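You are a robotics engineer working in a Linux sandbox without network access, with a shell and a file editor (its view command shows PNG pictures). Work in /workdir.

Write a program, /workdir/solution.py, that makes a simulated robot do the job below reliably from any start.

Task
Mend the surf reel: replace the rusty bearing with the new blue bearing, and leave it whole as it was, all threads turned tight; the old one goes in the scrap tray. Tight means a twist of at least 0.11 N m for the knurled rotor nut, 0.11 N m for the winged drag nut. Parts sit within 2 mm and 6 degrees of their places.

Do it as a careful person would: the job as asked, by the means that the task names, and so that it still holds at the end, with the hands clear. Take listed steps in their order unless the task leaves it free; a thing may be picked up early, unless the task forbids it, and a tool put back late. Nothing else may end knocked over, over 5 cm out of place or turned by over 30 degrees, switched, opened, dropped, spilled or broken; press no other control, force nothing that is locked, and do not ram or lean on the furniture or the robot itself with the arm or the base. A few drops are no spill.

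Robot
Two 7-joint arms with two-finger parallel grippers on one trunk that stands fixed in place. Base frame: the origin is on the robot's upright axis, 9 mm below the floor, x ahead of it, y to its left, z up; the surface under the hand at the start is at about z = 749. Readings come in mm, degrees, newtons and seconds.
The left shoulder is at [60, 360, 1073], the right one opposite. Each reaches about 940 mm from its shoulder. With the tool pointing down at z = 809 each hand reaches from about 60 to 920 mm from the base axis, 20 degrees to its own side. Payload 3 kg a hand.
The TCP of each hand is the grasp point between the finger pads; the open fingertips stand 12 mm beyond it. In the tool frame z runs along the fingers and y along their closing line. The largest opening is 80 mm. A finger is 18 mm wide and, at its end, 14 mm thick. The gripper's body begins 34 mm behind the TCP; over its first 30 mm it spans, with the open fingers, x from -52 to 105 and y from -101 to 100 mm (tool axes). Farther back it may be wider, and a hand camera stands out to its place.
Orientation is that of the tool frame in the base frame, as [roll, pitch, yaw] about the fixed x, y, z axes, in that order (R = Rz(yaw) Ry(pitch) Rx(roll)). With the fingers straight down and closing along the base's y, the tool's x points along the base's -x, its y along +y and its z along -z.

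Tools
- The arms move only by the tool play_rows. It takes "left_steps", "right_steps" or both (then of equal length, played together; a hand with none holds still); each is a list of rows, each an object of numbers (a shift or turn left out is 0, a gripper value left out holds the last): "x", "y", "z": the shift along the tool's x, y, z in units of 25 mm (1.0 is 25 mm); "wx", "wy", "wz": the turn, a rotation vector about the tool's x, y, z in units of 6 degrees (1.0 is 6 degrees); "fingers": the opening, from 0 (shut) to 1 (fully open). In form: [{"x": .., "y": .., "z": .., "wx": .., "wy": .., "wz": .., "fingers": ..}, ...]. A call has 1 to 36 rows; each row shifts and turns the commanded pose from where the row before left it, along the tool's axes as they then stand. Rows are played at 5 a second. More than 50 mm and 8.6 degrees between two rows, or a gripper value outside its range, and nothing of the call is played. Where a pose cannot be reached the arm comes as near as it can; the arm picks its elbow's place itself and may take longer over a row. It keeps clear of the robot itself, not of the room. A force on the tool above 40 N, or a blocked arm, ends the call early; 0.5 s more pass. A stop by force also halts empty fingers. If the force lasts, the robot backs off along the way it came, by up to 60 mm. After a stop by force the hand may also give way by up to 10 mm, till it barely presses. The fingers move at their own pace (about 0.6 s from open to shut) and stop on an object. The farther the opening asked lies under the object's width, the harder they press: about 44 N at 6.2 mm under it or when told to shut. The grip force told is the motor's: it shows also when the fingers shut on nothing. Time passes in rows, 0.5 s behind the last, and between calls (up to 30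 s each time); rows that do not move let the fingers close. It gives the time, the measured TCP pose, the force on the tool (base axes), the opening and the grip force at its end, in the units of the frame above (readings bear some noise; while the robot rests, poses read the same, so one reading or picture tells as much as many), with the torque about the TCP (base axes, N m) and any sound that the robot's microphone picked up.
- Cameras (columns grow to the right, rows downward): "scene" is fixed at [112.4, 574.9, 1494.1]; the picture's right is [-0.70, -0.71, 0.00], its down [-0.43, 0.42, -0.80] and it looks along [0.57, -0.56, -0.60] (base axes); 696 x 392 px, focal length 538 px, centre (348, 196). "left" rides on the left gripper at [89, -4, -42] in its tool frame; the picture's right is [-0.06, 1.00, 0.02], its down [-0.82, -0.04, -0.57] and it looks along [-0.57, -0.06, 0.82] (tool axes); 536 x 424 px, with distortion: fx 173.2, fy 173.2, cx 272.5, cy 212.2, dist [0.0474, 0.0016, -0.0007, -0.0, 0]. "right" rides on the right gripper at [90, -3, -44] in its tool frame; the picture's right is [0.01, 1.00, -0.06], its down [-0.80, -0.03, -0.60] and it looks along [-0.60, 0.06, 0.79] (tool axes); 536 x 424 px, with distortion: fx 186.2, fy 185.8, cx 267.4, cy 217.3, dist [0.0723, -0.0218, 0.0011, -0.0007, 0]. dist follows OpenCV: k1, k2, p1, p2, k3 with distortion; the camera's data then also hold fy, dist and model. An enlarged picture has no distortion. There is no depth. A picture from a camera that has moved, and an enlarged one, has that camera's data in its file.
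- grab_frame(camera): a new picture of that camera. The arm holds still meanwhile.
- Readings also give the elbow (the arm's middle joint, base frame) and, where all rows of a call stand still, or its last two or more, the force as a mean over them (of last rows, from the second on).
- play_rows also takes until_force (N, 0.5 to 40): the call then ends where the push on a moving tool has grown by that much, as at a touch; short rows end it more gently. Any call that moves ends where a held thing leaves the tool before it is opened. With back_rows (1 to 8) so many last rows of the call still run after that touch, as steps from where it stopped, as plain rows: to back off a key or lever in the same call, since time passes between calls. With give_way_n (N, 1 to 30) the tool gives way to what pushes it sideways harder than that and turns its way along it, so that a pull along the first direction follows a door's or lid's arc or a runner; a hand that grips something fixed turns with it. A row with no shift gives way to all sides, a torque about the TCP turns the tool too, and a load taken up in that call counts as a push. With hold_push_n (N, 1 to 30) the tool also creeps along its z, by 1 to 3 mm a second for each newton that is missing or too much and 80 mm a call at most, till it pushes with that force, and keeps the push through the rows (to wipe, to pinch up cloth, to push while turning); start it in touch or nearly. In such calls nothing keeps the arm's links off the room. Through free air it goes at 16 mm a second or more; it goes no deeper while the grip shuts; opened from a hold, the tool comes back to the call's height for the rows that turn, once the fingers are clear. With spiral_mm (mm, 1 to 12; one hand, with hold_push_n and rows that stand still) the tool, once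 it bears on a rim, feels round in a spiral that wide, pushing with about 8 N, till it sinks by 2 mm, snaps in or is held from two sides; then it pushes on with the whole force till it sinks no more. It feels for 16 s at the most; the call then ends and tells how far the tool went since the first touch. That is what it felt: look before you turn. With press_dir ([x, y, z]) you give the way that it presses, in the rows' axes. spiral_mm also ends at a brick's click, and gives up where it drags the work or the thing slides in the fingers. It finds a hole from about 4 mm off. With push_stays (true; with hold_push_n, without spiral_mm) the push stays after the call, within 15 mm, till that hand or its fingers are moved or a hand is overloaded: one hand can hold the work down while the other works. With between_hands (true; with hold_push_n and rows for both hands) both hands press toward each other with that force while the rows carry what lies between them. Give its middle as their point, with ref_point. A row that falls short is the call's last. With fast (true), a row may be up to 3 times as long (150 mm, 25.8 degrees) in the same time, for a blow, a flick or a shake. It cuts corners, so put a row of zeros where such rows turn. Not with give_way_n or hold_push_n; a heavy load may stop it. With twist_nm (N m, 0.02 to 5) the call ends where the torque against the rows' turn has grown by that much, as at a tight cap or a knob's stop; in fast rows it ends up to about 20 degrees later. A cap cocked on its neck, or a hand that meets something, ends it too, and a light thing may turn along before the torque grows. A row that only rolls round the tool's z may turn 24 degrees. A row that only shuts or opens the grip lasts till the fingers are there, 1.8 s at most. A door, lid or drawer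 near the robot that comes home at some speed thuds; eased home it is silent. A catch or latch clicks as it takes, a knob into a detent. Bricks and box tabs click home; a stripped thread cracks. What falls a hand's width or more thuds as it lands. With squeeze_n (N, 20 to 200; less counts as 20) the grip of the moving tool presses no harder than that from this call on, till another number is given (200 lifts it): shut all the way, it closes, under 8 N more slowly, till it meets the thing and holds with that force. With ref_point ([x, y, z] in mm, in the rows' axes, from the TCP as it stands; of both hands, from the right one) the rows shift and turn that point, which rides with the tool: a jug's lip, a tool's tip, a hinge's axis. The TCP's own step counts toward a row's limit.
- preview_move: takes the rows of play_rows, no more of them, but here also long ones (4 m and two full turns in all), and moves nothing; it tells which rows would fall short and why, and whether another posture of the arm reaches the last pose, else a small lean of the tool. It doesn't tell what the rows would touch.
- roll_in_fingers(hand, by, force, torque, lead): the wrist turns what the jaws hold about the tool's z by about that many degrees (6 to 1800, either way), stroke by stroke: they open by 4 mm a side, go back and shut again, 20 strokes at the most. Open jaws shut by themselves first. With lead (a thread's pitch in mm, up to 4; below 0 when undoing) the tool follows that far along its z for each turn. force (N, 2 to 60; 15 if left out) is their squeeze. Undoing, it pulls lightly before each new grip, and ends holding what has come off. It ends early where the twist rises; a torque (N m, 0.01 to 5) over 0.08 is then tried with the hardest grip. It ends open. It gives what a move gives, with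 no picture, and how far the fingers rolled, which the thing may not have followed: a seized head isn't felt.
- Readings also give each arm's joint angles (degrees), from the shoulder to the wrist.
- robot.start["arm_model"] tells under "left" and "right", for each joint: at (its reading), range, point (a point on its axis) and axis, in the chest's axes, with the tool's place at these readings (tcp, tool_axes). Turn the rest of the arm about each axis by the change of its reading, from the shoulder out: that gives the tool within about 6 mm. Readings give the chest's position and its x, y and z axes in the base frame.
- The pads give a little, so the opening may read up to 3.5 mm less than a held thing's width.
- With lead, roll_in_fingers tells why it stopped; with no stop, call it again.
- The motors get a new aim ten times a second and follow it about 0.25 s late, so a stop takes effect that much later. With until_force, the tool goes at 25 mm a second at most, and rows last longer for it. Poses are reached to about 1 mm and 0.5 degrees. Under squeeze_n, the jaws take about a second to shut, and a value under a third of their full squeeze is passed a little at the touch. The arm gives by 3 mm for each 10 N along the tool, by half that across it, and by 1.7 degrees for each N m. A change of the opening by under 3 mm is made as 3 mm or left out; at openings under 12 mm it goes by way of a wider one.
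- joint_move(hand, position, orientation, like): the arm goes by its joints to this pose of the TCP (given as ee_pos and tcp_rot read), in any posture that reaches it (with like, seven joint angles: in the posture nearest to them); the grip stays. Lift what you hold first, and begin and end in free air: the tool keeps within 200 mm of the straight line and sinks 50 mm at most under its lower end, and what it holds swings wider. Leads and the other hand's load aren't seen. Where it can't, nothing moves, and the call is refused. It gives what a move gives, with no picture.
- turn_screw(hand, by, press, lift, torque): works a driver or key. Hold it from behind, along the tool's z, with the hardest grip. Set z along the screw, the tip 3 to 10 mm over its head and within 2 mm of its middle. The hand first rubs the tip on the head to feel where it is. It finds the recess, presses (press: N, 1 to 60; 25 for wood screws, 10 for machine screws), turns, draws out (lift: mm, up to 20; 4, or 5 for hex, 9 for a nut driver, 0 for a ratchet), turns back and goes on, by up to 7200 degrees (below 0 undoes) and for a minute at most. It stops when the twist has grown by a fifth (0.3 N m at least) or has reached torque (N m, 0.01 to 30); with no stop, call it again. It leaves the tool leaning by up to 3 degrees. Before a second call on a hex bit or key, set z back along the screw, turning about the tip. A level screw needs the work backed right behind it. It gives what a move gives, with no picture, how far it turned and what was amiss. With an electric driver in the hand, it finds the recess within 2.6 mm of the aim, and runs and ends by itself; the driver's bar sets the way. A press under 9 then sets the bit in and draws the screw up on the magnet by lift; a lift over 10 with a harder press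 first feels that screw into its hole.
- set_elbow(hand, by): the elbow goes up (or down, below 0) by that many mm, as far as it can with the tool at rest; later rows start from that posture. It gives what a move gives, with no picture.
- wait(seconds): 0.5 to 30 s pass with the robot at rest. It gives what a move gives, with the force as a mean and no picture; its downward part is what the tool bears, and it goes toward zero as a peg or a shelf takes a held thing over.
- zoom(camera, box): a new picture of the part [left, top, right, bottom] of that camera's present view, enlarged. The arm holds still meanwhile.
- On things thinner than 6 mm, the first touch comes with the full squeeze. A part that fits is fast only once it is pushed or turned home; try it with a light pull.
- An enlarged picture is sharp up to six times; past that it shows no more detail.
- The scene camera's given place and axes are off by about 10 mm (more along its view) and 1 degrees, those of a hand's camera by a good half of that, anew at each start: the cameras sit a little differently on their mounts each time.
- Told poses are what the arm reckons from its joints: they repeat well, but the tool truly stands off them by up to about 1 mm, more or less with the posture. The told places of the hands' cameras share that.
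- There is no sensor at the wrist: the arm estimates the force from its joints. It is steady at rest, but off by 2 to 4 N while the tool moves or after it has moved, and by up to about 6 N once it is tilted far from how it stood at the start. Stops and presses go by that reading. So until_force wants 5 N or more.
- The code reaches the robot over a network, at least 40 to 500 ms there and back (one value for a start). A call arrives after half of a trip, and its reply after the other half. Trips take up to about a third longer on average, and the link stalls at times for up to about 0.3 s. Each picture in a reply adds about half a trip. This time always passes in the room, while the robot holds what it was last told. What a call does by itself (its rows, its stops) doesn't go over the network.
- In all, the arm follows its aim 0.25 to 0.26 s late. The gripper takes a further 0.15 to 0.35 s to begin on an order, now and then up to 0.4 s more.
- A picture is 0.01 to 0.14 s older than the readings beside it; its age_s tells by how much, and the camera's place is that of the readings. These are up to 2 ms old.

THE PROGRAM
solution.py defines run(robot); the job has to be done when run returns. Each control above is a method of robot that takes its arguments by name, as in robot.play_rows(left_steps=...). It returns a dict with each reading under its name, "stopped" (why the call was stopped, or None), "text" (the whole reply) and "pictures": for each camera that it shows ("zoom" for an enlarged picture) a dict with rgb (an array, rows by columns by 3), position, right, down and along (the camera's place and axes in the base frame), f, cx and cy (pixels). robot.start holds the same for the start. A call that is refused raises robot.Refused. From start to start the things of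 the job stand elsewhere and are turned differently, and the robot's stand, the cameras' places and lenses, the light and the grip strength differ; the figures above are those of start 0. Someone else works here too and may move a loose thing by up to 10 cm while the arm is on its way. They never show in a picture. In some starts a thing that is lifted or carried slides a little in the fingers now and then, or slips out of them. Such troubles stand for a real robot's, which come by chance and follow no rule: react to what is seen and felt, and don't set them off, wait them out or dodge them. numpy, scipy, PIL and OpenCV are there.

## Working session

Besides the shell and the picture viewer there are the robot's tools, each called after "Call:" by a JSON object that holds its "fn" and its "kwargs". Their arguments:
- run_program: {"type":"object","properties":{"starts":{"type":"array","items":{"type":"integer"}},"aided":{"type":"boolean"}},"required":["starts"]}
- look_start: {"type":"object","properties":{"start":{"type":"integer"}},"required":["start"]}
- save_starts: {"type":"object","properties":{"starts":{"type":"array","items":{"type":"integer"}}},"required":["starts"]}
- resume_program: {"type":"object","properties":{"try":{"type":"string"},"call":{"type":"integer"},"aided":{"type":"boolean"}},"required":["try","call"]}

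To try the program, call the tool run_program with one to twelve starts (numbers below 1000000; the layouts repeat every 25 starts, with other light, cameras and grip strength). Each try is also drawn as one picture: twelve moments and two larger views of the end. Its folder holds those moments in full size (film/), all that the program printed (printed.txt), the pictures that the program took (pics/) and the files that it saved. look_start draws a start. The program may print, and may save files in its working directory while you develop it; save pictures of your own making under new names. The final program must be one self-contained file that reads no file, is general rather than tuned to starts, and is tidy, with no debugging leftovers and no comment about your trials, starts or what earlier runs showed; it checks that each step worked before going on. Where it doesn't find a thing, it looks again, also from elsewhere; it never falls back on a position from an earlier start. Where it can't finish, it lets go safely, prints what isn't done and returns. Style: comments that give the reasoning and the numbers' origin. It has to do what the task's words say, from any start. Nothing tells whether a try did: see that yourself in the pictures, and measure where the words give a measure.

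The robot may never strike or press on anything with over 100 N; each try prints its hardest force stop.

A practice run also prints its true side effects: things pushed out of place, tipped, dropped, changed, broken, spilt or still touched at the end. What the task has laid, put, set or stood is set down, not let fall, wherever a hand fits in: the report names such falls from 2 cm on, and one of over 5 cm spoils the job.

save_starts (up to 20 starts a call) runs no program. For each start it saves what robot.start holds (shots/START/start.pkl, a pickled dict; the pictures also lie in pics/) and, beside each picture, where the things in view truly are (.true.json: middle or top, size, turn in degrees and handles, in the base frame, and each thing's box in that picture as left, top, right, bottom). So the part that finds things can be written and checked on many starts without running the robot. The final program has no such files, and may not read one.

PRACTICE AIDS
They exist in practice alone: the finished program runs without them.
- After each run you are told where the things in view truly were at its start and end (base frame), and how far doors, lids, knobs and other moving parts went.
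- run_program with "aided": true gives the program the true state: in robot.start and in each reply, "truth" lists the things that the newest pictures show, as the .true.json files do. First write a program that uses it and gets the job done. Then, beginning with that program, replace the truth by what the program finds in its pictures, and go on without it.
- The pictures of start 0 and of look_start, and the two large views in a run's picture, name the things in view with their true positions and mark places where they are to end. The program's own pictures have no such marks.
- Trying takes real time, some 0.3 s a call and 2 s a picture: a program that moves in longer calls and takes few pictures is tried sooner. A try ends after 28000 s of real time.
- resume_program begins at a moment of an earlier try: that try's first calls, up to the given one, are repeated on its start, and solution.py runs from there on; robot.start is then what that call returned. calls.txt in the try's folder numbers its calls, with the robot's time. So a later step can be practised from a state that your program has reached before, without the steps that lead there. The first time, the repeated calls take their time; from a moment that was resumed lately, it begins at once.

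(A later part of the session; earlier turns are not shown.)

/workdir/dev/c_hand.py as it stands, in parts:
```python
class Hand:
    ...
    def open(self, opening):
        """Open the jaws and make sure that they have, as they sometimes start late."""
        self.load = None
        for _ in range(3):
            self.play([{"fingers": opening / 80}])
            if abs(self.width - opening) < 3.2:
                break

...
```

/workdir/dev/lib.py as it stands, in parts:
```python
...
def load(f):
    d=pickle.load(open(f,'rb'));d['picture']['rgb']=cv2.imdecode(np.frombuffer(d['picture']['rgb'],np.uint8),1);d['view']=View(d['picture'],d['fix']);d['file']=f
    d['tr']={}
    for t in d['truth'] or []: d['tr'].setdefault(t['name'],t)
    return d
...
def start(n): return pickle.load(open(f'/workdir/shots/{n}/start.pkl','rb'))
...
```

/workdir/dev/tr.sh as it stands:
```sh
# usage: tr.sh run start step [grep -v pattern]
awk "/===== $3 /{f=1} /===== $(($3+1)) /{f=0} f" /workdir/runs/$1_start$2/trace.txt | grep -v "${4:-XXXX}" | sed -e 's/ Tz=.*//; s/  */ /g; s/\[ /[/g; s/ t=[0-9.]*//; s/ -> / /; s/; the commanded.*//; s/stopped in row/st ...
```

Call:
{"fn": "run_program", "kwargs": {"starts": [179,181,183,184,185,186], "aided": true}}

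```text
start 179: the program ran to its end; ended at 2594 s after 1188 calls; force stops 0; side effects: none; picture: runs/077_start179/film.png
truly, at the start (base frame, mm): blue bearing middle [756.0, 271.0, 737.0], turned 171.0 degrees; surf reel rotor middle [778.0, 163.0, 844.0], turned -83.0 degrees; surf reel spool middle [770.0, 162.0, 864.0], turned -83.0 degrees; winged drag nut middle [770.0, 162.0, 898.0], turned -83.0 degrees; scrap tray top [699.0, -6.0, 736.0], turned -68.0 degrees
truly, at the end (base frame, mm): surf reel rotor middle [778.0, 163.0, 844.0], turned -84.0 degrees; surf reel spool middle [770.0, 162.0, 864.0], turned -52.0 degrees; winged drag nut middle [770.0, 162.0, 898.0], turned -2.0 degrees; rusty bearing middle [697.0, -6.0, 741.0], turned -42.0 degrees; scrap tray top [699.0, -6.0, 736.0], turned -68.0 degrees
axis [769.9 162.5 732.7] slack 0.00 7.0 left
LET GO drag nut 1 [  0.   0. 172.]
LET GO spool 2 [-140.  -59.   18.]
LET GO shim 0 [ -0.   0. 152.]
LET GO clicker gear 1 [  1.   1. 173.]
wrench .[-49] .[1] yaw 29 [ -15.   52.   45.   98. -108.   58.  117.]
LET GO rotor nut 2 [-140.  160.   18.]
LET GO rotor 0 [ -0.  -0. 123.]
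LET GO retainer 1 [  0.  -0. 172.]
LET GO rusty bearing 2 [-150.  260.   18.]
LET GO on blue bearing 0 [-15. 109.  12.]
LET GO on retainer 1 [ -0.  -1. 176.]
LET GO on rotor 2 [  0.   0. 163.]
LET GO on rotor nut 0 [-141.  161.   12.]
wrench *1[178] *9[177] *1[177] *0[177] *1[178] *0[178] .[176] .[176] yaw -12 [ -25.   54.   43.   97. -131.   19.  102.]
LET GO on clicker gear 1 [ -1.   0. 177.]
LET GO on shim 2 [ -0.   0. 164.]
LET GO on spool 0 [-142.  -93.   12.]
LET GO on drag nut 1 [ -0.  -0. 177.]
The reel is mended.
0:39 1:28 2:228 3:47 4:30 5:51 6:52 7:437 8:91 9:61 10:115 11:78 12:134 13:63 14:63 15:503 16:42 17:49 18:59 19:179 20:199 21:25 22:13

start 181: the program ran to its end; ended at 1851 s after 843 calls; force stops 0; side effects: none; picture: runs/077_start181/film.png
truly, at the start (base frame, mm): blue bearing middle [640.0, 92.0, 745.0], turned 73.0 degrees; surf reel rotor middle [538.0, 3.0, 852.0], turned -92.0 degrees; surf reel spool middle [530.0, 4.0, 872.0], turned -92.0 degrees; winged drag nut middle [530.0, 4.0, 907.0], turned 86.0 degrees; scrap tray top [476.0, -134.0, 743.0], turned -118.0 degrees; pawl spring middle [555.0, 265.0, 744.0], turned -150.0 degrees; scrap tray middle [476.0, -134.0, 751.0], turned -118.0 degrees; red pawl middle [487.0, 296.0, 744.0], turned -14.0 degrees; pawl spring middle [555.0, 370.0, 744.0], turned 169.0 degrees; red pawl middle [479.0, 392.0, 744.0], turned -27.0 degrees; fly reel spool middle [715.0, 381.0, 760.0], turned -88.0 degrees; bronze click wheel middle [488.0, 436.0, 743.0], turned -97.0 degrees; gear cover middle [577.0, -469.0, 759.0], turned -142.0 degrees
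truly, at the end (base frame, mm): blue bearing middle [530.0, 3.0, 858.0], turned -170.0 degrees; bearing retainer middle [371.0, -86.0, 745.0], turned -107.0 degrees; surf reel rotor middle [397.0, 222.0, 768.0], turned -91.0 degrees; clicker gear middle [350.0, -17.0, 743.0], turned 80.0 degrees; red spool shim middle [410.0, -27.0, 742.0], turned 1.0 degrees; surf reel spool middle [399.0, 126.0, 764.0], turned -90.0 degrees; knurled rotor nut middle [455.0, -43.0, 746.0], turned 177.0 degrees; winged drag nut middle [410.0, 44.0, 749.0], turned 0.0 degrees; rusty bearing middle [474.0, -135.0, 749.0], turned -128.0 degrees; scrap tray top [476.0, -134.0, 743.0], turned -118.0 degrees; brass drive gear middle [388.0, -600.0, 745.0], turned -76.0 degrees; pinion gear middle [452.0, -561.0, 747.0], turned -76.0 degrees; wooden grip middle [471.0, 495.0, 752.0], turned -120.0 degrees; twin grip handle middle [348.0, -705.0, 755.0], turned -48.0 degrees; red sealed bearing middle [483.0, -592.0, 745.0], turned -122.0 degrees; gear bridge middle [403.0, -472.0, 777.0], turned -96.0 degrees
axis [529.8   3.4 739.8] slack 1.69 -1.5 left
LET GO drag nut 1 [ -0.  -0. 172.]
LET GO spool 2 [-139.  130.   18.]
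LET GO shim 0 [  0.   0. 152.]
LET GO clicker gear 1 [ -1.   0. 172.]
!! 462.2 07 nut left hand out of reach, approached as far as the a
wrench .[-59] .[-17] yaw 20 [122.  81. -70. 126.  61.  23.  43.]
!! 786.5 07 nut stopped in row 11 (left hand): the held thing left
LET GO rotor 0 [  1.  -0. 123.]
LET GO retainer 1 [ -1.  -0. 172.]
LET GO rusty bearing 2 [-190.   40.   17.]
LET GO on blue bearing 2 [  0.  -0. 162.]
Couldn't fit the blue bearing: the blue bearing wasn't found.
Not done: fit the blue bearing; refit the retainer; refit the rotor; refit and tighten the rotor nut; turn the rotor back; refit the clicker gear; refit the shim; refit the spool; refit and tighten the drag nut; check the reel; check the scrap tray.
0:36 1:26 2:185 3:46 4:30 5:56 6:54 7:374 8:96 9:61 10:105 11:75

start 183: the program ran to its end; ended at 2134 s after 1021 calls; force stops 0; side effects: none; picture: runs/077_start183/film.png
truly, at the start (base frame, mm): blue bearing middle [670.0, 123.0, 746.0], turned -48.0 degrees; surf reel rotor middle [640.0, 13.0, 852.0], turned -89.0 degrees; surf reel spool middle [632.0, 13.0, 873.0], turned -89.0 degrees; winged drag nut middle [632.0, 13.0, 907.0], turned -89.0 degrees; scrap tray top [581.0, -152.0, 744.0], turned -83.0 degrees; pawl spring middle [663.0, 261.0, 744.0], turned 144.0 degrees; red pawl middle [536.0, 300.0, 744.0], turned 27.0 degrees; red pawl middle [575.0, 341.0, 744.0], turned 19.0 degrees; pawl spring middle [679.0, 367.0, 744.0], turned -172.0 degrees; bronze click wheel middle [620.0, 392.0, 744.0], turned -121.0 degrees; scrap tray middle [581.0, -152.0, 751.0], turned -83.0 degrees; fly reel spool middle [780.0, 393.0, 760.0], turned -105.0 degrees; surf reel leaflet middle [872.0, -125.0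, 873.0], turned -88.0 degrees
truly, at the end (base frame, mm): blue bearing middle [632.0, 12.0, 859.0], turned 13.0 degrees; bearing retainer middle [431.0, 172.0, 745.0], turned -104.0 degrees; surf reel rotor middle [480.0, -138.0, 768.0], turned -91.0 degrees; clicker gear middle [451.0, 103.0, 743.0], turned 1.0 degrees; red spool shim middle [511.0, 122.0, 743.0], turned 4.0 degrees; surf reel spool middle [493.0, -39.0, 765.0], turned -90.0 degrees; knurled rotor nut middle [501.0, 182.0, 747.0], turned 174.0 degrees; winged drag nut middle [512.0, 51.0, 750.0], turned -180.0 degrees; rusty bearing middle [580.0, -153.0, 750.0], turned 108.0 degrees; scrap tray top [581.0, -152.0, 744.0], turned -83.0 degrees; brass drive gear middle [457.0, -572.0, 745.0], turned -122.0 degrees
axis [631.6  12.2 740.7] slack 0.00 1.0 left
LET GO drag nut 1 [  0.  -0. 173.]
LET GO spool 2 [-140.  -51.   18.]
LET GO shim 0 [  0.  -0. 152.]
LET GO clicker gear 1 [  0.   0. 173.]
wrench .[-80] .[-34] yaw 23 [ -20.   72.   74.  112. -124.   91.  119.]
LET GO rotor nut 2 [-130.  170.   18.]
LET GO rotor 0 [ -0.   0. 123.]
LET GO retainer 1 [ -1.   1. 172.]
LET GO rusty bearing 2 [-210.   -0.   20.]
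LET GO on blue bearing 2 [ -0.   0. 163.]
Couldn't fit the blue bearing: the blue bearing wasn't found.
Not done: fit the blue bearing; refit the retainer; refit the rotor; refit and tighten the rotor nut; turn the rotor back; refit the clicker gear; refit the shim; refit the spool; refit and tighten the drag nut; check the reel; check the scrap tray.
0:34 1:46 2:214 3:47 4:28 5:48 6:51 7:421 8:87 9:79 10:112 11:72

start 184: the program ran to its end; ended at 3145 s after 1324 calls; force stops 0; side effects: none; picture: runs/077_start184/film.png
truly, at the start (base frame, mm): blue bearing middle [695.0, 79.0, 745.0], turned 93.0 degrees; surf reel rotor middle [771.0, -83.0, 851.0], turned -90.0 degrees; surf reel spool middle [762.0, -83.0, 872.0], turned -90.0 degrees; winged drag nut middle [762.0, -83.0, 907.0], turned 22.0 degrees; scrap tray top [767.0, -237.0, 743.0], turned -123.0 degrees; red pawl middle [705.0, 236.0, 743.0], turned 81.0 degrees; red pawl middle [714.0, 284.0, 743.0], turned 3.0 degrees; gear bridge middle [627.0, -592.0, 776.0], turned -101.0 degrees; scrap tray middle [767.0, -237.0, 750.0], turned -123.0 degrees; wooden grip middle [691.0, 356.0, 752.0], turned -104.0 degrees; pawl spring middle [815.0, 155.0, 743.0], turned -169.0 degrees; gear cover middle [788.0, -539.0, 758.0], turned -124.0 degrees
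truly, at the end (base frame, mm): blue bearing middle [763.0, -83.0, 833.0], turned 124.0 degrees; surf reel rotor middle [770.0, -84.0, 851.0], turned -92.0 degrees; surf reel spool middle [746.0, -86.0, 887.0], turned 63.0 degrees; winged drag nut middle [951.0, 1.0, 748.0], turned 152.0 degrees; rusty bearing middle [766.0, -236.0, 749.0], turned -96.0 degrees; scrap tray top [767.0, -237.0, 743.0], turned -123.0 degrees
axis [762.1 -82.8 739.9] slack 1.37 0.5 right
LET GO drag nut 0 [  0.   1. 164.]
LET GO spool 1 [ -0.  -1. 172.]
LET GO shim 2 [-120.   30.   18.]
LET GO clicker gear 0 [  0.  -0. 146.]
wrench .[-80] .[-36] yaw 22 [ -10.   52.   32.   90. -129.    9.  103.]
LET GO rotor nut 1 [ -0.  -0. 172.]
wrench .[82] .[82] yaw 28 [ -14.   55.   35.   88. -129.    5.   96.]
LET GO rotor 2 [-150. -231.   19.]
LET GO retainer 0 [ -0.   1. 116.]
LET GO rusty bearing 1 [  1.  -0. 172.]
LET GO on blue bearing 1 [ -1.  -1. 177.]
LET GO on retainer 2 [ -0.  -0. 163.]
LET GO on rotor 0 [-150. -230.   12.]
LET GO on rotor nut 1 [ -0.  -1. 176.]
wrench *1[115] *0[115] .[115] *1[117] *5[115] *6[115] .[115] .[115] yaw -20 [  -4.   50.   38.   94. -105.   52.  114.]
LET GO on clicker gear 2 [  0.  -0. 163.]
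LET GO on shim 0 [-117.   31.   12.]
LET GO on spool 1 [ -1.   1. 177.]
LET GO on drag nut 2 [  1.  -0. 175.]
Couldn't refit and tighten the drag nut: the drag nut wasn't found.
Not done: refit and tighten the drag nut; check the reel; check the scrap tray.
0:37 1:34 2:183 3:55 4:26 5:66 6:55 7:495 8:66 9:78 10:141 11:77 12:96 13:59 14:110 15:423 16:37 17:55 18:99 19:52

start 185: the program ran to its end; ended at 531 s after 276 calls; force stops 0; side effects: none; picture: runs/077_start185/film.png
truly, at the start (base frame, mm): blue bearing middle [420.0, 100.0, 739.0], turned 65.0 degrees; surf reel rotor middle [550.0, 54.0, 846.0], turned -93.0 degrees; surf reel spool middle [542.0, 55.0, 866.0], turned -93.0 degrees; winged drag nut middle [542.0, 55.0, 901.0], turned -9.0 degrees; scrap tray top [491.0, -93.0, 738.0], turned -81.0 degrees; scrap tray middle [491.0, -93.0, 745.0], turned -81.0 degrees; red pawl middle [535.0, 322.0, 738.0], turned 68.0 degrees; red pawl middle [513.0, 393.0, 738.0], turned -7.0 degrees; bronze click wheel middle [489.0, 434.0, 737.0], turned -52.0 degrees; pawl spring middle [639.0, 375.0, 738.0], turned 165.0 degrees; surf reel leaflet middle [798.0, 55.0, 866.0], turned -79.0 degrees
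truly, at the end (base frame, mm): blue bearing middle [420.0, 100.0, 739.0], turned 65.0 degrees; surf reel rotor middle [550.0, 57.0, 846.0], turned -76.0 degrees; clicker gear middle [366.0, 117.0, 737.0], turned 0.0 degrees; red spool shim middle [422.0, 36.0, 736.0], turned 0.0 degrees; surf reel spool middle [412.0, 256.0, 758.0], turned -89.0 degrees; knurled rotor nut middle [542.0, 55.0, 847.0], turned -22.0 degrees; winged drag nut middle [421.0, 167.0, 743.0], turned 160.0 degrees; scrap tray top [491.0, -93.0, 738.0], turned -81.0 degrees; red pawl middle [535.0, 322.0, 738.0], turned 68.0 degrees; pawl spring middle [639.0, 375.0, 738.0], turned 165.0 degrees; surf reel leaflet middle [798.0, 55.0, 866.0], turned -79.0 degrees; fly reel spool middle [732.0, 368.0, 754.0], turned -158.0 degrees; scrap tray middle [491.0, -93.0, 745.0], turned -81.0 degrees; pawl spring middle [645.0, 459.0, 738.0], turned -146.0 degrees; twin grip handle middle [351.0, -605.0, 749.0], turned -140.0 degrees; pinion gear middle [448.0, -582.0, 741.0], turned -99.0 degrees
axis [542.9  55.7 733.8] slack 1.33 -3.5 left
LET GO drag nut 2 [-120.  110.   18.]
LET GO spool 0 [ -0.   0. 133.]
LET GO shim 1 [ -0.   1. 172.]
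LET GO clicker gear 2 [-180.   61.   19.]
!! 489.3 07 nut left hand out of reach, approached as far as the a
wrench .[-66] .[-22] yaw 18 [ 78.  48. -27. 109. 116. -33. -43.]
Couldn't take off the rotor nut: the fingers don't get to the reel.
Not done: take off the rotor nut; take off the rotor; take off the retainer; take off the rusty bearing; put the rusty bearing in the scrap tray; fit the blue bearing; refit the retainer; refit the rotor; refit and tighten the rotor nut; turn the rotor back; refit the clicker gear; refit the shim; refit the spool; refit and tighten the drag nut; check the reel; check the scrap tray.
0:35 1:24 2:218 3:57 4:23 5:52 6:47

start 186: the program ran to its end; ended at 2271 s after 1207 calls; force stops 2, the hardest at 40 N; side effects: none; picture: runs/077_start186/film.png
truly, at the start (base frame, mm): blue bearing middle [662.0, 402.0, 752.0], turned -20.0 degrees; surf reel rotor middle [794.0, 155.0, 859.0], turned -86.0 degrees; surf reel spool middle [786.0, 154.0, 879.0], turned -86.0 degrees; winged drag nut middle [786.0, 154.0, 915.0], turned 108.0 degrees; scrap tray top [582.0, 244.0, 751.0], turned 108.0 degrees; scrap tray middle [582.0, 244.0, 758.0], turned 108.0 degrees; gear bridge middle [687.0, -310.0, 784.0], turned -49.0 degrees
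truly, at the end (base frame, mm): surf reel rotor middle [794.0, 154.0, 859.0], turned -86.0 degrees; surf reel spool middle [786.0, 154.0, 879.0], turned -88.0 degrees; winged drag nut middle [786.0, 154.0, 913.0], turned -3.0 degrees; rusty bearing middle [581.0, 244.0, 756.0], turned -96.0 degrees; scrap tray top [582.0, 244.0, 751.0], turned 108.0 degrees
axis [785.2 152.6 747.2] slack 1.63 4.5 left
LET GO drag nut 0 [  1.  -0. 164.]
LET GO spool 1 [ -0.  -1. 173.]
LET GO shim 2 [-150.  190.   18.]
LET GO clicker gear 0 [ -0.   0. 146.]
wrench .[-55] .[-9] yaw 26 [  -9.   49.   37.   94. -103.   52.  115.]
LET GO rotor nut 1 [ -1.  -0. 172.]
wrench .[128] .[128] yaw 34 [ -4.  49.  34.  92. -96.  56. 117.]
LET GO rotor 2 [-121. -180.   19.]
LET GO retainer 0 [  0.  -1. 116.]
LET GO rusty bearing 1 [ -0.   0. 172.]
!! 1054.5 10 bearing stopped in row 1 (left hand): the force on the too
LET GO on blue bearing 0 [-124.  249.   12.]
!! 1268.9 12 bearing stopped in row 3 (left hand): the force on the too
LET GO on retainer 1 [ -0.   0. 176.]
LET GO on rotor 2 [ -0.   1. 163.]
LET GO on rotor nut 0 [-221.  -78.   12.]
wrench *8[148] *1[149] *0[147] *5[148] *4[148] *0[147] .[147] .[147] yaw -20 [ -20.   53.   36.   90. -128.    8.   97.]
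LET GO on clicker gear 1 [ -0.  -1. 177.]
LET GO on shim 2 [ -0.   0. 163.]
LET GO on spool 0 [-140.  -79.   12.]
LET GO on drag nut 1 [ -0.   0. 178.]
The reel is mended.
0:32 1:23 2:162 3:47 4:24 5:56 6:46 7:458 8:56 9:66 10:118 11:67 12:116 13:48 14:57 15:413 16:33 17:96 18:50 19:92 20:179 21:18 22:9
```

```bash
cd /workdir; for s in 185 181; do awk "/===== 7 /{f=1} /===== 8 /{f=0} f" runs/077_start$s/trace.txt | grep -v "feel\|settle" | sed 's/ nud=.*//; s/ t=[0-9.]*//; s/ g=.*Tz=[-0-9.]*//; s/  */ /g' | head -32; echo; done; python3 - <<'EOF'
import pickle,numpy as np
s=pickle.load(open('/workdir/shots/1/start.pkl','rb'))
for k,v in s['arm_model']['left'].items():
    if isinstance(v,list) and isinstance(v[0],dict):
        for j in v: print(j)
    else: print(k,v)
EOF
```

```text
===== 7 take off the rotor nut
 travel 0.0 0.0 -> True #234 l at=[-139.2 9. 350.2] y=0 l=0 w=24.0 j=[ 22. 17. -19. 34.] err=[0.5 0.4 0.2]
 travel 0 0.0 -> True #237 l at=[ 0.1 0.1 268.8] y=0 l=0 w=24.0 j=[20. 13. 8. 34.] err=[0.1 0.1 0.8]
 roll -180 -> True #240 l at=[ 0.4 0.4 268.5] y=-180 l=0 w=24.0 j=[ 31. 2. 8. -145.] err=[0.3 0.4 0.5]
 move -3.5 50 -> True #245 l at=[ -0.3 0.1 145.5] y=-4 l=50 w=24.0 j=[-63. 102. 46. 56.] err=[-0.3 0.1 0.5]
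 travel -3.5 50 25 -> True #245 l at=[ -0.3 0.1 145.5] y=-4 l=50 w=24.0 j=[-63. 102. 46. 56.] err=[-0.3 0.1 0.5]
 move -3.5 50 -> True #246 l at=[ 0.3 0.3 115.2] y=-4 l=50 w=24.0 j=[-58. 98. 50. 58.] err=[0.3 0.3 0.7]
 | left hand out of reach, approached as far as the arm can: row 3 (row 3: joint 6 at its end (1 is at the shoulder); short by 2.0 mm and 8.0 degrees)
 grip 19.1 -> True #248 l at=[ -0.7 -0.2 116.2] y=-11 l=50 w=19.2 j=[-52. 90. 45. 46.] err=[-0.8 -0.8 0.2]
 move 18.5 50 -> True #249 l at=[ -0.7 -0.3 116.2] y=18 l=50 w=18.9 j=[-63. 111. 60. 59.] err=[-0.6 -0.3 4.2]
 grip 19.1 -> True #254 l at=[ -0.2 -0.2 112.2] y=-26 l=50 w=19.2 j=[-73. 121. 83. -68.] err=[-0.2 -0.2 0.2]
 move 18.5 50 -> True #255 l at=[ -1.3 -0.4 112.2] y=18 l=50 w=18.9 j=[-28. 79. 48. -42.] err=[-1.3 -0.4 0.2]
 TRUTH None surf reel rotor [ 8.4 -1.7 111.7] -> [ 7.4 1.3 111.7] -76.0 0
 | left hand out of reach, approached as far as the arm can: row 5 (row 5: joint 5, 6 at its end (1 is at the shoulder); short by 2.0 mm and 4.0 degrees)
 | left hand out of reach, approached as far as the arm can: row 3 (row 3: joint 5, 6 at its end (1 is at the shoulder); short by 1.0 mm and 6.0 degrees)
 | left hand out of reach, approached as far as the arm can: row 1 (row 1: joint 5, 6 at its end (1 is at the shoulder); short by 23.0 mm and 1.0 degrees)
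 move -> False #261 l at=[ -6.7 2. 211.8] y=18 l=39 w=24.9 j=[ -46. 84. 38. -100.] err=[0. 0. 0.]
 unwind 1006.7 -> None #261 l at=[ -6.7 2. 211.8] y=18 l=39 w=24.9 j=[ -46. 84. 38. -100.] err=[0. 0. 0.]
 | left hand out of reach, approached as far as the arm can: row 1 (row 1: joint 5, 6 at its end (1 is at the shoulder); short by 1.0 mm and 6.0 degrees)
 travel -93.5 25 25 -> False #262 l at=[ -4. 3.6 198.3] y=18 l=38 w=24.9 j=[ -45. 83. 38. -101.] err=[0. 0. 0.]
 | left hand out of reach, approached as far as the arm can: row 2 (row 2: joint 5, 6 at its end (1 is at the shoulder); short by 6.0 mm and 1.0 degrees)
 move 17.6 38.3 -> False #264 l at=[ -4.4 5.3 200.8] y=18 l=38 w=33.0 j=[ -45. 83. 38. -100.] err=[0. 0. 0.]
 move 17.6 38.3 -> True #265 l at=[ -4. 4.5 196.6] y=18 l=38 w=33.0 j=[ -44. 82. 38. -101.] err=[ 0. 0.9 -1.2]
 | left hand out of reach, approached as far as the arm can: row 2 (row 2: joint 5, 6 at its end (1 is at the shoulder); short by 4.0 mm and 1.0 degrees)
 move 17.6 38.3 -> False #266 l at=[ -4.5 5.4 198.7] y=18 l=38 w=33.0 j=[ -44. 83. 37. -101.] err=[0. 0. 0.]
 move 17.6 38.3 -> True #267 l at=[ -4.1 3.9 194.6] y=18 l=38 w=33.0 j=[ -44. 82. 38. -100.] err=[-0.1 0.3 -1.1]
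 | left hand out of reach, approached as far as the arm can: row 5 (row 5: joint 5, 6 at its end (1 is at the shoulder); short by 4.0 mm and 1.0 degrees)
 move 17.6 38.3 -> False #268 l at=[ -4.1 4.8 201.5] y=18 l=38 w=33.0 j=[ -45. 83. 37. -100.] err=[0. 0. 0.]
 move 17.6 38.3 -> True #269 l at=[ -4.1 5. 197.2] y=18 l=38 w=33.0 j=[ -44. 82. 37. -100.] err=[-0.1 1.4 -1.3]
 | left hand out of reach, approached as far as the arm can: row 2 (row 2: joint 5, 6 at its end (1 is at the shoulder); short by 4.0 mm and 1.0 degrees)
 move 17.6 38.3 -> False #270 l at=[ -4.1 4.7 199.1] y=18 l=38 w=33.0 j=[ -44. 82. 37. -100.] err=[0. 0. 0.]
 move 17.6 38.3 -> True #271 l at=[ -4.4 3.9 196. ] y=18 l=38 w=33.0 j=[ -44. 82. 38. -100.] err=[-0.4 0.3 -0.1]

===== 7 take off the rotor nut
 travel 0.0 0.0 -> True #225 l at=[-141.1 4. 350.8] y=0 l=0 w=24.2 j=[-18. 66. -14. 50.] err=[-1.2 0.3 0.8]
 TRUTH None clicker gear [ 0.2 0.8 123.9] -> [-179.8 -20.2 2.9] 80.0 0
 travel 0 0.0 -> True #228 l at=[ -0.3 -0.2 268.5] y=0 l=0 w=24.2 j=[-23. 59. 11. 34.] err=[-0.3 -0.2 0.5]
 roll -180 -> True #231 l at=[ -1. -0.8 268.5] y=-180 l=0 w=24.2 j=[ -8. 46. 10. -144.] err=[-1. -0.8 0.5]
 move -1.5 50 -> True #236 l at=[ -0.4 -0.7 145.6] y=-2 l=50 w=24.2 j=[-75. 110. 53. 104.] err=[-0.4 -0.7 0.5]
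 travel -1.5 50 25 -> True #236 l at=[ -0.4 -0.7 145.6] y=-2 l=50 w=24.2 j=[-75. 110. 53. 104.] err=[-0.4 -0.7 0.5]
 move -> True #237 l at=[ -0. 0.3 145.5] y=-2 l=50 w=24.2 j=[-75. 110. 53. 104.] err=[-0.1 0.3 0.5]
 move -1.5 50 -> True #238 l at=[ -0.3 -0.2 114.6] y=-2 l=50 w=24.2 j=[-70. 108. 57. 96.] err=[-0.3 -0.2 0.1]
 | left hand out of reach, approached as far as the arm can: row 4 (row 4: joint 6 at its end (1 is at the shoulder); short by 1.0 mm and 6.0 degrees)
 grip 19.1 -> True #240 l at=[ -0.5 0.1 114.7] y=-17 l=50 w=19.2 j=[-60. 98. 50. 61.] err=[0.6 0.8 0. ]
 move 20.5 50 -> True #241 l at=[ 0. 0.1 114.5] y=20 l=50 w=19.0 j=[-66. 114. 60. 78.] err=[-0. 0.1 2.5]
 TRUTH None surf reel rotor [ 8.2 -0.2 111.9] -> [ 8.2 3.8 111.9] -65.0 0
 grip 19.1 -> True #246 l at=[ 0.8 -0.5 112.7] y=-24 l=50 w=18.9 j=[-72. 123. 82. -60.] err=[ 0.8 -0.4 0.7]
 move 20.5 50 -> True #247 l at=[ 0.8 0.3 112.6] y=20 l=50 w=18.9 j=[-70. 122. 81. 43.] err=[0.8 0.3 0.6]
 move -91.5 25 -> True #253 l at=[ 0.7 0.3 145.6] y=-92 l=25 w=24.9 j=[ -47. 80. 26. -106.] err=[0.7 0.3 0.6]
 travel -91.5 25 25 -> True #253 l at=[ 0.7 0.3 145.6] y=-92 l=25 w=24.9 j=[ -47. 80. 26. -106.] err=[0.7 0.3 0.6]
 move -> True #254 l at=[ 0.6 0.1 144.6] y=-92 l=25 w=24.9 j=[ -47. 80. 26. -106.] err=[ 0.6 0.1 -0.4]
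 move -> True #255 l at=[ -0.3 0.9 145.5] y=-92 l=25 w=24.9 j=[ -47. 80. 26. -106.] err=[-0.3 0.9 0.5]
 move -> True #256 l at=[ -0.5 -0.5 145. ] y=-92 l=25 w=24.9 j=[ -47. 80. 26. -106.] err=[-0.5 -0.5 0. ]
 move -> True #257 l at=[ 1. 0. 145.1] y=-92 l=25 w=24.9 j=[ -47. 80. 26. -106.] err=[1. 0. 0.1]
 move -> True #258 l at=[ 0. 0.5 144.9] y=-92 l=25 w=24.9 j=[ -47. 80. 26. -106.] err=[ 0. 0.5 -0.1]
 move -> True #259 l at=[ -0.5 -0.5 145. ] y=-92 l=25 w=24.9 j=[ -47. 80. 26. -106.] err=[-0.5 -0.4 0. ]
 move -91.5 25 -> True #260 l at=[ -0.5 -0.7 118.4] y=-92 l=25 w=24.9 j=[ -45. 78. 30. -110.] err=[-0.5 -0.6 -0.1]
 grip 19.1 -> True #262 l at=[ -0.3 -0.3 115.8] y=-136 l=25 w=19.0 j=[ -41. 69. 34. -139.] err=[-0.3 -0.3 -0.2]
 move -47.5 25 -> True #263 l at=[ 0.1 -0.2 116. ] y=-48 l=25 w=19.2 j=[-47. 89. 32. -71.] err=[ 0.1 -0.2 -0. ]
 grip 19.1 -> True #266 l at=[ -0.1 -0.3 115.6] y=-136 l=25 w=19.0 j=[ -42. 69. 35. -139.] err=[-0.1 -0.4 -0.4]
 move -47.5 25 -> True #267 l at=[ 0.3 -0.2 115.8] y=-48 l=25 w=19.0 j=[-47. 88. 32. -72.] err=[ 0.2 -0.2 -0.2]
 grip 19.1 -> True #270 l at=[ -0.1 -0.2 115.6] y=-136 l=25 w=19.2 j=[ -41. 69. 35. -139.] err=[-0.1 -0.2 -0.4]
 move -47.5 25 -> True #271 l at=[ 0.4 -0.2 115.8] y=-48 l=25 w=19.2 j=[-46. 88. 32. -72.] err=[ 0.4 -0.2 -0.2]
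 grip 19.1 -> True #274 l at=[ -0.2 -0.3 115.6] y=-136 l=25 w=19.3 j=[ -41. 68. 34. -139.] err=[-0.2 -0.3 -0.4]
 move -47.5 25 -> True #275 l at=[ -0.1 -0.2 115.7] y=-48 l=25 w=19.3 j=[-46. 88. 32. -72.] err=[-0. -0.2 -0.3]

at [7.83, -16.73, 6.28, 131.83, 1.97, 64.75, 12.94]
range [[-164.0, 164.0], [-99.0, 99.0], [-164.0, 164.0], [6.0, 174.0], [-164.0, 164.0], [-33.0, 179.0], [-209.0, 119.0]]
point [[60.0, 360.0, 0.0], [60.0, 360.0, 0.0], [-30.1, 372.4, 302.6], [46.4, 352.8, 326.2], [418.6, 263.9, 237.5], [418.6, 263.9, 237.5], [504.5, 244.1, 130.6]]
axis [[0.0, 0.0, -1.0], [0.1363, 0.9907, 0.0], [0.2852, -0.0392, -0.9577], [0.2392, 0.9705, 0.0315], [-0.8818, 0.2035, 0.4254], [0.225, 0.9744, 0.0003], [-0.0013, 0.0, 1.0]]
slides [False, False, False, False, False, False, False]
tcp [504.6, 244.1, 30.6]
tool_axes [[-1.0, 0.0011, -0.0013], [0.0011, 1.0, 0.0], [0.0013, 0.0, -1.0]]
```

```bash
cd /workdir; ls; ls dev dev/old; wc -l dev/*.py; cat dev/mk.sh; cat dev/a_head.py dev/c_hand.py
```

```text
__pycache__
dev
lay.py
pics
runs
shots
solution.py
start0
trace.txt
dev:
a_head.py
b_view.py
base.py
base2.py
c_hand.py
cases.pk
cases.py
cases2.pk
coll.py
coll2.py
coll3.py
crops.py
d_fit.py
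dr.sh
e1.py
e2.py
e3.py
e4.py
e5.py
e6.py
e7.py
e_reel.py
ed.py
f_part.py
g_bench.py
h_job.py
lib.py
m.sh
mk.sh
mont.py
old
ortho.py
tr.sh
y_run.py
z_log.py
z_trace.py

dev/old:
a_head.py
b_view.py
c_hand.py
d_fit.py
e1.py
e_reel.py
f_part.py
g_bench.py
h_job.py
solution_068.py
v2
v3
    95 dev/a_head.py
    45 dev/b_view.py
    98 dev/base.py
    91 dev/base2.py
   237 dev/c_hand.py
    14 dev/cases.py
    46 dev/coll.py
    13 dev/coll2.py
    23 dev/coll3.py
    15 dev/crops.py
    45 dev/d_fit.py
    31 dev/e1.py
    24 dev/e2.py
    33 dev/e3.py
    11 dev/e4.py
    33 dev/e5.py
    23 dev/e6.py
    29 dev/e7.py
    96 dev/e_reel.py
     9 dev/ed.py
   142 dev/f_part.py
   408 dev/g_bench.py
   445 dev/h_job.py
    30 dev/lib.py
    10 dev/mont.py
    24 dev/ortho.py
     5 dev/y_run.py
    14 dev/z_log.py
    51 dev/z_trace.py
  2140 total
cd /workdir; cat dev/[a-h]_*.py dev/y_run.py dev/z_log.py dev/z_trace.py dev/e1.py $(for e in "$@"; do echo dev/$e.py; done) > solution.py; python3 -m py_compile solution.py && python3 -m pyflakes solution.py 2>/dev/null
import math
from contextlib import suppress
from dataclasses import dataclass, replace
from itertools import product

import cv2
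import numpy as np
from scipy.optimize import least_squares
from scipy.spatial.transform import Rotation

UP = np.array([0.0, 0.0, 1.0])
UPRIGHT, ON_EDGE, UPSIDE_DOWN = (0, 0), (90, 0), (180, 0)  # ways to lie: tilt, and spin about the own axis

# Points of the hand, in tool axes.
TCP = np.zeros(3)
TIPS = np.array([0.0, 0.0, 12.0])
CORNER = np.array([-9.0, 0.0, 12.0])  # the fingertips' lowest edge when the camera's side is raised
CAMERA = np.array([89.0, 0.0, -42.0])

TABLE = 745.0  # roughly, as the task gives it; only the first look goes by this

# Heights on the reel, in mm above the table.
NECK_TOP = 91.0
ROTOR_NUT_TOP = 119.0
PINION_TOP = 121.0
FLANGE_RIM = 156.0
SHAFT_TOP = 166.0
CRUISE = 190.0  # clears the whole reel
ROTOR_ARM = 36.0  # from the axis to the middle of either arm
THREAD = 6.0  # both threads are six turns of 1 mm
TIGHT = 0.11  # N m, as the task asks of both nuts
NO_LIMIT = 5.0  # the highest limit on a twist that the robot takes
TRIES = 4

# Matches of a picture with a shape: a part in plain view gives 0.45 to 0.9, a small one
# on its edge or a half hidden one from 0.2, and other things on the table up to 0.4.
GOOD, FAIR = 0.42, 0.18


class Stuck(Exception):
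    """A step failed and trying it again didn't help."""


class Slipped(Exception):
    """The part that was being carried has left the fingers."""


@dataclass(frozen=True)
class Grip:
    foot: tuple  # where the part's foot then is, in tool axes
    width: float  # what the jaws read on it; 0 if that can't be foreseen
    opening: float  # enough to pass over it, not enough to meet its neighbours
    lean: float = 0.0
    rights: bool = False  # whether leaning back stands the fallen part up


@dataclass(eq=False)
class Part:
    name: str
    seat: float  # height of its foot on the reel
    grip: Grip  # for taking it off and putting it on
    waist: tuple  # where else it can be gripped, however it lies: height, width, distance from its axis
    shape: "Shape"
    place: np.ndarray = None  # its foot, as last known, while it is on the table
    angle: float = 0.0  # which way it points there
    lie: tuple = UPRIGHT

    def placed(self, points):
        """Points given from its middle, where they are on the table."""
        return self.place + self.shape.rest_height(self.lie) * UP + points @ turned(self.angle, *self.lie).T


def wrapped(degrees, period=360):
    return (degrees + period / 2) % period - period / 2


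def heading(degrees):
    return np.array([math.cos(math.radians(degrees)), math.sin(math.radians(degrees)), 0.0])


def at_height(place, z):
    return np.array([place[0], place[1], z])


def turned(angle, tilt, spin=0.0):
    """Axes of a thing that is spun about its own axis and tilted toward the direction `angle`."""
    return Rotation.from_euler("ZYZ", [angle, tilt, spin], degrees=True).as_matrix()


def attitude(yaw, lean=0.0):
    """Tool axes for fingers pointing down. At yaw 0 the camera is on the robot's side;
    a positive lean lowers the camera's side, a negative one raises it."""
    return turned(yaw, -lean) @ np.diag([-1.0, 1.0, -1.0])


class Hand:
    """One arm with its camera. A pose is a yaw, a lean and the place of `point`, which rides with the tool."""

    def __init__(self, robot, side):
        self.robot, self.side = robot, side
        self.sign = 1 if side == "left" else -1  # the right arm's yaws mirror the left's
        self.reply = robot.start
        self.point = TCP
        self.load = None  # the grip in which it carries a part
        self.fix, self.white = np.zeros(6), None  # see View
        self.shoulder = np.array([60.0, self.sign * 360.0, 1073.0])
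        self.yaw = self.lean = 0.0
        self.resync()
        self.first_picture = robot.start["pictures"][side]
        self.first_pose = self.tcp, self.axes

    def read(self, name):
        return np.array(self.reply[f"{self.side}_{name}"], float)

    @property
    def tcp(self):
        return self.read("ee_pos")

    @property
    def axes(self):
        return Rotation.from_euler("xyz", self.read("tcp_rot"), degrees=True).as_matrix()

    @property
    def place(self):
        return self.tcp + self.axes @ self.point

    @property
    def aim(self):
        return self.sent_tcp + self.sent_axes @ self.point - self.nudge

    @property
    def width(self):
        return float(self.read("width"))

    def resync(self):
        """Rows are relative to the commanded pose, which after a stop is where the tool stands."""
        self.sent_tcp, self.sent_axes, self.nudge = self.tcp, self.axes, np.zeros(3)
        closing = self.sent_axes[:, 1]
        yaw = self.yaw + wrapped(math.degrees(math.atan2(-closing[0], closing[1])) - self.yaw)
        tipped = attitude(yaw).T @ self.sent_axes
        lean = math.degrees(math.atan2(-tipped[0, 2], tipped[2, 2]))
        if math.hypot(yaw - self.yaw, lean - self.lean) > 1:
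            self.yaw, self.lean = yaw, lean

    def drop_drift(self):
        """In free air the tool stands where it was sent. If it doesn't, the reckoning of that has gone astray."""
        if np.linalg.norm(self.tcp - self.sent_tcp) > 1.8:
            self.rest()
            self.resync()

    def reaches(self, tcp, axes):
        """Whether the pose is in reach with the elbow still bent; a straight arm flips its posture.
        By the arm model the wrist is 207 mm behind the TCP and 88 mm aside, 719 mm from the shoulder at most."""
        to_wrist = tcp - 207 * axes[:, 2] - self.shoulder
        along = to_wrist @ axes[:, 2]
        across = np.linalg.norm(to_wrist - along * axes[:, 2]) - 88
        return 250 < math.hypot(along, across) < 712

    def towards(self, tcp):
        """The nearest place that the upright hand reaches, on the level line from the shoulder."""
        for share in 1 + np.array(sorted(range(-35, 60), key=abs)) / 50:
            drawn = self.shoulder + (tcp - self.shoulder) * (share, share, 1)
            if self.reaches(drawn, attitude(0)):
                return drawn
        return tcp

    def outward(self, place):
        x, y, _ = place - self.shoulder
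        return math.degrees(math.atan2(y, x))

    def side_yaw(self, place):
        """The yaw for a raised camera: fingers 75 degrees across the forearm, since in line with it the wrist locks."""
        return self.outward(place) - self.sign * 105

    def yaws(self, first, second):
        """Two yaws given for the left arm as this arm's, the lower first."""
        return sorted((self.sign * first, self.sign * second))

    def play(self, rows, **options):
        """False where the robot ended the move early."""
        for i in range(0, len(rows), 36):
            self.reply = self.robot.play_rows(**{f"{self.side}_steps": rows[i:i + 36]}, **options)
            short = self.reply["stopped"] or "out of reach" in self.reply["text"]
            slipped = self.load and self.width < self.load.width - 4
            if short or slipped:
                self.resync()
                if slipped:
                    self.load = None
                    raise Slipped
                return False
        return True

    def row(self, shift, spin):
        """The next row. The robot rounds shifts to 0.1 mm, which would add up if it weren't followed here."""
        shift, spin = np.round(shift, 1), np.round(spin, 2)
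        self.sent_tcp = self.sent_tcp + self.sent_axes @ shift
        self.sent_axes = self.sent_axes @ Rotation.from_rotvec(spin, degrees=True).as_matrix()
        return dict(zip(("x", "y", "z", "wx", "wy", "wz"), map(float, (*shift / 25, *spin / 6))))

    def rows_to(self, place, axes):
        shift = self.sent_axes.T @ (place + self.nudge - axes @ self.point - self.sent_tcp)
        spin = Rotation.from_matrix(self.sent_axes.T @ axes).as_rotvec(degrees=True)
        excess = max(np.linalg.norm(shift) / 49, np.linalg.norm(spin) / 8.4)  # over a row's limits
        if excess <= 1:
            return [self.row(shift, spin)]
        return [self.row(shift / excess, spin / excess)] + self.rows_to(place, axes)

    def follow(self, legs, step=40.0, turn=7.5, **options):
        """Move in straight legs (place, yaw, lean), by at most `step` mm and `turn` degrees a row."""
        rows, start = [], np.r_[self.aim, self.yaw, self.lean]
        for end in map(np.hstack, legs):
            count = max(1, np.linalg.norm((end - start)[:3]) / step, np.linalg.norm((end - start)[3:]) / turn)
            for pose in np.linspace(start, end, math.ceil(count) + 1)[1:]:
                rows += self.rows_to(pose[:3], attitude(*pose[3:]))
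            start = end
        self.yaw = (self.yaw + legs[-1][1]) / 2  # so that a stop on the way is read as the right turn
        if not self.play(rows, **options):
            return False
        _, self.yaw, self.lean = legs[-1]
        return True

    def move(self, goal, yaw=None, lean=None, **options):
        leg = goal, self.yaw if yaw is None else yaw, self.lean if lean is None else lean
        return self.follow([leg], **options)

    def stand_aside(self):
        self.point = TCP
        self.move(np.array([380.0, self.sign * 580.0, 1180.0]), 0.0, 0.0)

    @property
    def wound_up(self):
        """Moves close by the shoulder wind its first and third joints toward their ends (164 degrees)."""
        first, _, third = self.read("joint angles")[:3]
        return abs(first) > 130 or abs(third) > 100

    def unwind(self, lowest):
        """Go back to the arm's first posture, high above the table, if the TCP can first be raised over `lowest`."""
        home = {name: list(map(float, self.robot.start[f"{self.side}_{reading}"])) for name, reading in (
            ("position", "ee_pos"), ("orientation", "tcp_rot"), ("like", "joint angles"))}
        self.point = TCP
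        self.move(self.towards(at_height(self.aim, max(self.aim[2], lowest + 60))))
        if self.tcp[2] > lowest:
            with suppress(self.robot.Refused):
                self.reply = self.robot.joint_move(hand=self.side, **home)
                self.yaw = 0.0
                self.resync()

    def roll(self, degrees, rise=0.0):
        """Turn the upright hand about its own axis, anticlockwise from above, which may be done in long rows."""
        count = max(1, math.ceil(abs(degrees) / 22))
        rises = np.diff(np.linspace(0, rise, count + 1).round(1))
        self.yaw += degrees / 2
        if not self.play([self.row(-UP * each, -UP * degrees / count) for each in rises]):
            return False
        self.yaw += degrees / 2
        return True

    def feel(self, goal, force=8.0, step=4.0):
        """Go straight up or down to the goal; False if something is in the way.
        The force reading is noisy, so a stop counts only if it comes again at the same height."""
        yaw, lean = self.yaw, self.lean
        back = math.copysign(3.0, self.aim[2] - goal[2])
        last = math.inf
        for _ in range(6):
            if self.move(goal, yaw, lean, step=step, until_force=force):
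                return True
            height = self.place[2]
            if abs(height - last) < 1.5:
                break
            last, step = height, min(step, 2.0)
            self.move(at_height(goal, height + back), yaw, lean)
        return False

    def press(self, force, lowest):
        """Push straight down till the tool bears about that force; False if it sinks to `lowest` instead.
        The arm gives 0.3 mm a newton or more, so steps of that size never overshoot."""
        free = self.read("contact_force")[2]
        for _ in range(25):
            missing = force + free - self.read("contact_force")[2]
            if missing < 2 or self.place[2] < lowest or not self.move(self.aim - 0.3 * missing * UP, step=2):
                break
        return self.place[2] > lowest

    def open(self, opening):
        """Open the jaws and make sure that they have, as they sometimes start late."""
        self.load = None
        for _ in range(3):
            self.play([{"fingers": opening / 80}])
            if abs(self.width - opening) < 3.2:
                break

    def grip(self, width, squeeze=200):
        self.play([{"fingers": 0.0}], squeeze_n=squeeze)
        if self.width > width + 1:
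            self.rest()
        return self.holds(width)

    def holds(self, width):
        return abs(self.width - width) < 2.0

    def settle(self, goal, within=0.5):
        """Joint friction leaves the tool up to a millimetre off its aim. Nudge it there,
        by less than the whole error, which would overshoot, and never so far that it presses."""
        for _ in range(6):
            if np.linalg.norm((goal - self.place) * (1, 1, 0.5)) < within:
                break
            self.nudge = np.clip(self.nudge + 0.7 * (self.aim - self.place), -2, 2)
            self.move(goal)

    def rest(self):
        """The tool creeps on for a moment after a move, and a picture is older than its pose."""
        self.play([{}, {}])

    def picture(self):
        self.rest()
        self.reply = {**self.reply, **self.robot.grab_frame(camera=self.side)}
        return View(self.reply["pictures"][self.side], self.fix)

    def close_up(self, target, radius):
        """An enlarged picture of the ball round the target."""
        self.rest()
        tcp, axes = self.first_pose
        corners = target + radius * np.vstack([np.eye(3), -np.eye(3)])
        pixels = View(self.first_picture, self.fix).project(tcp + (corners - self.tcp) @ self.axes @ axes.T)
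        size = np.array(self.first_picture["rgb"].shape[1::-1])
        half = size / 2 * np.clip(1.1 * (np.ptp(pixels, axis=0) / size).max(), 1 / 6, 0.9)
        middle = np.clip(pixels.mean(0), half, size - half)
        box = [int(v) for v in (*(middle - half), *(middle + half))]
        self.reply = {**self.reply, **self.robot.zoom(camera=self.side, box=box)}
        return View(self.reply["pictures"]["zoom"], self.fix, self.white)
```

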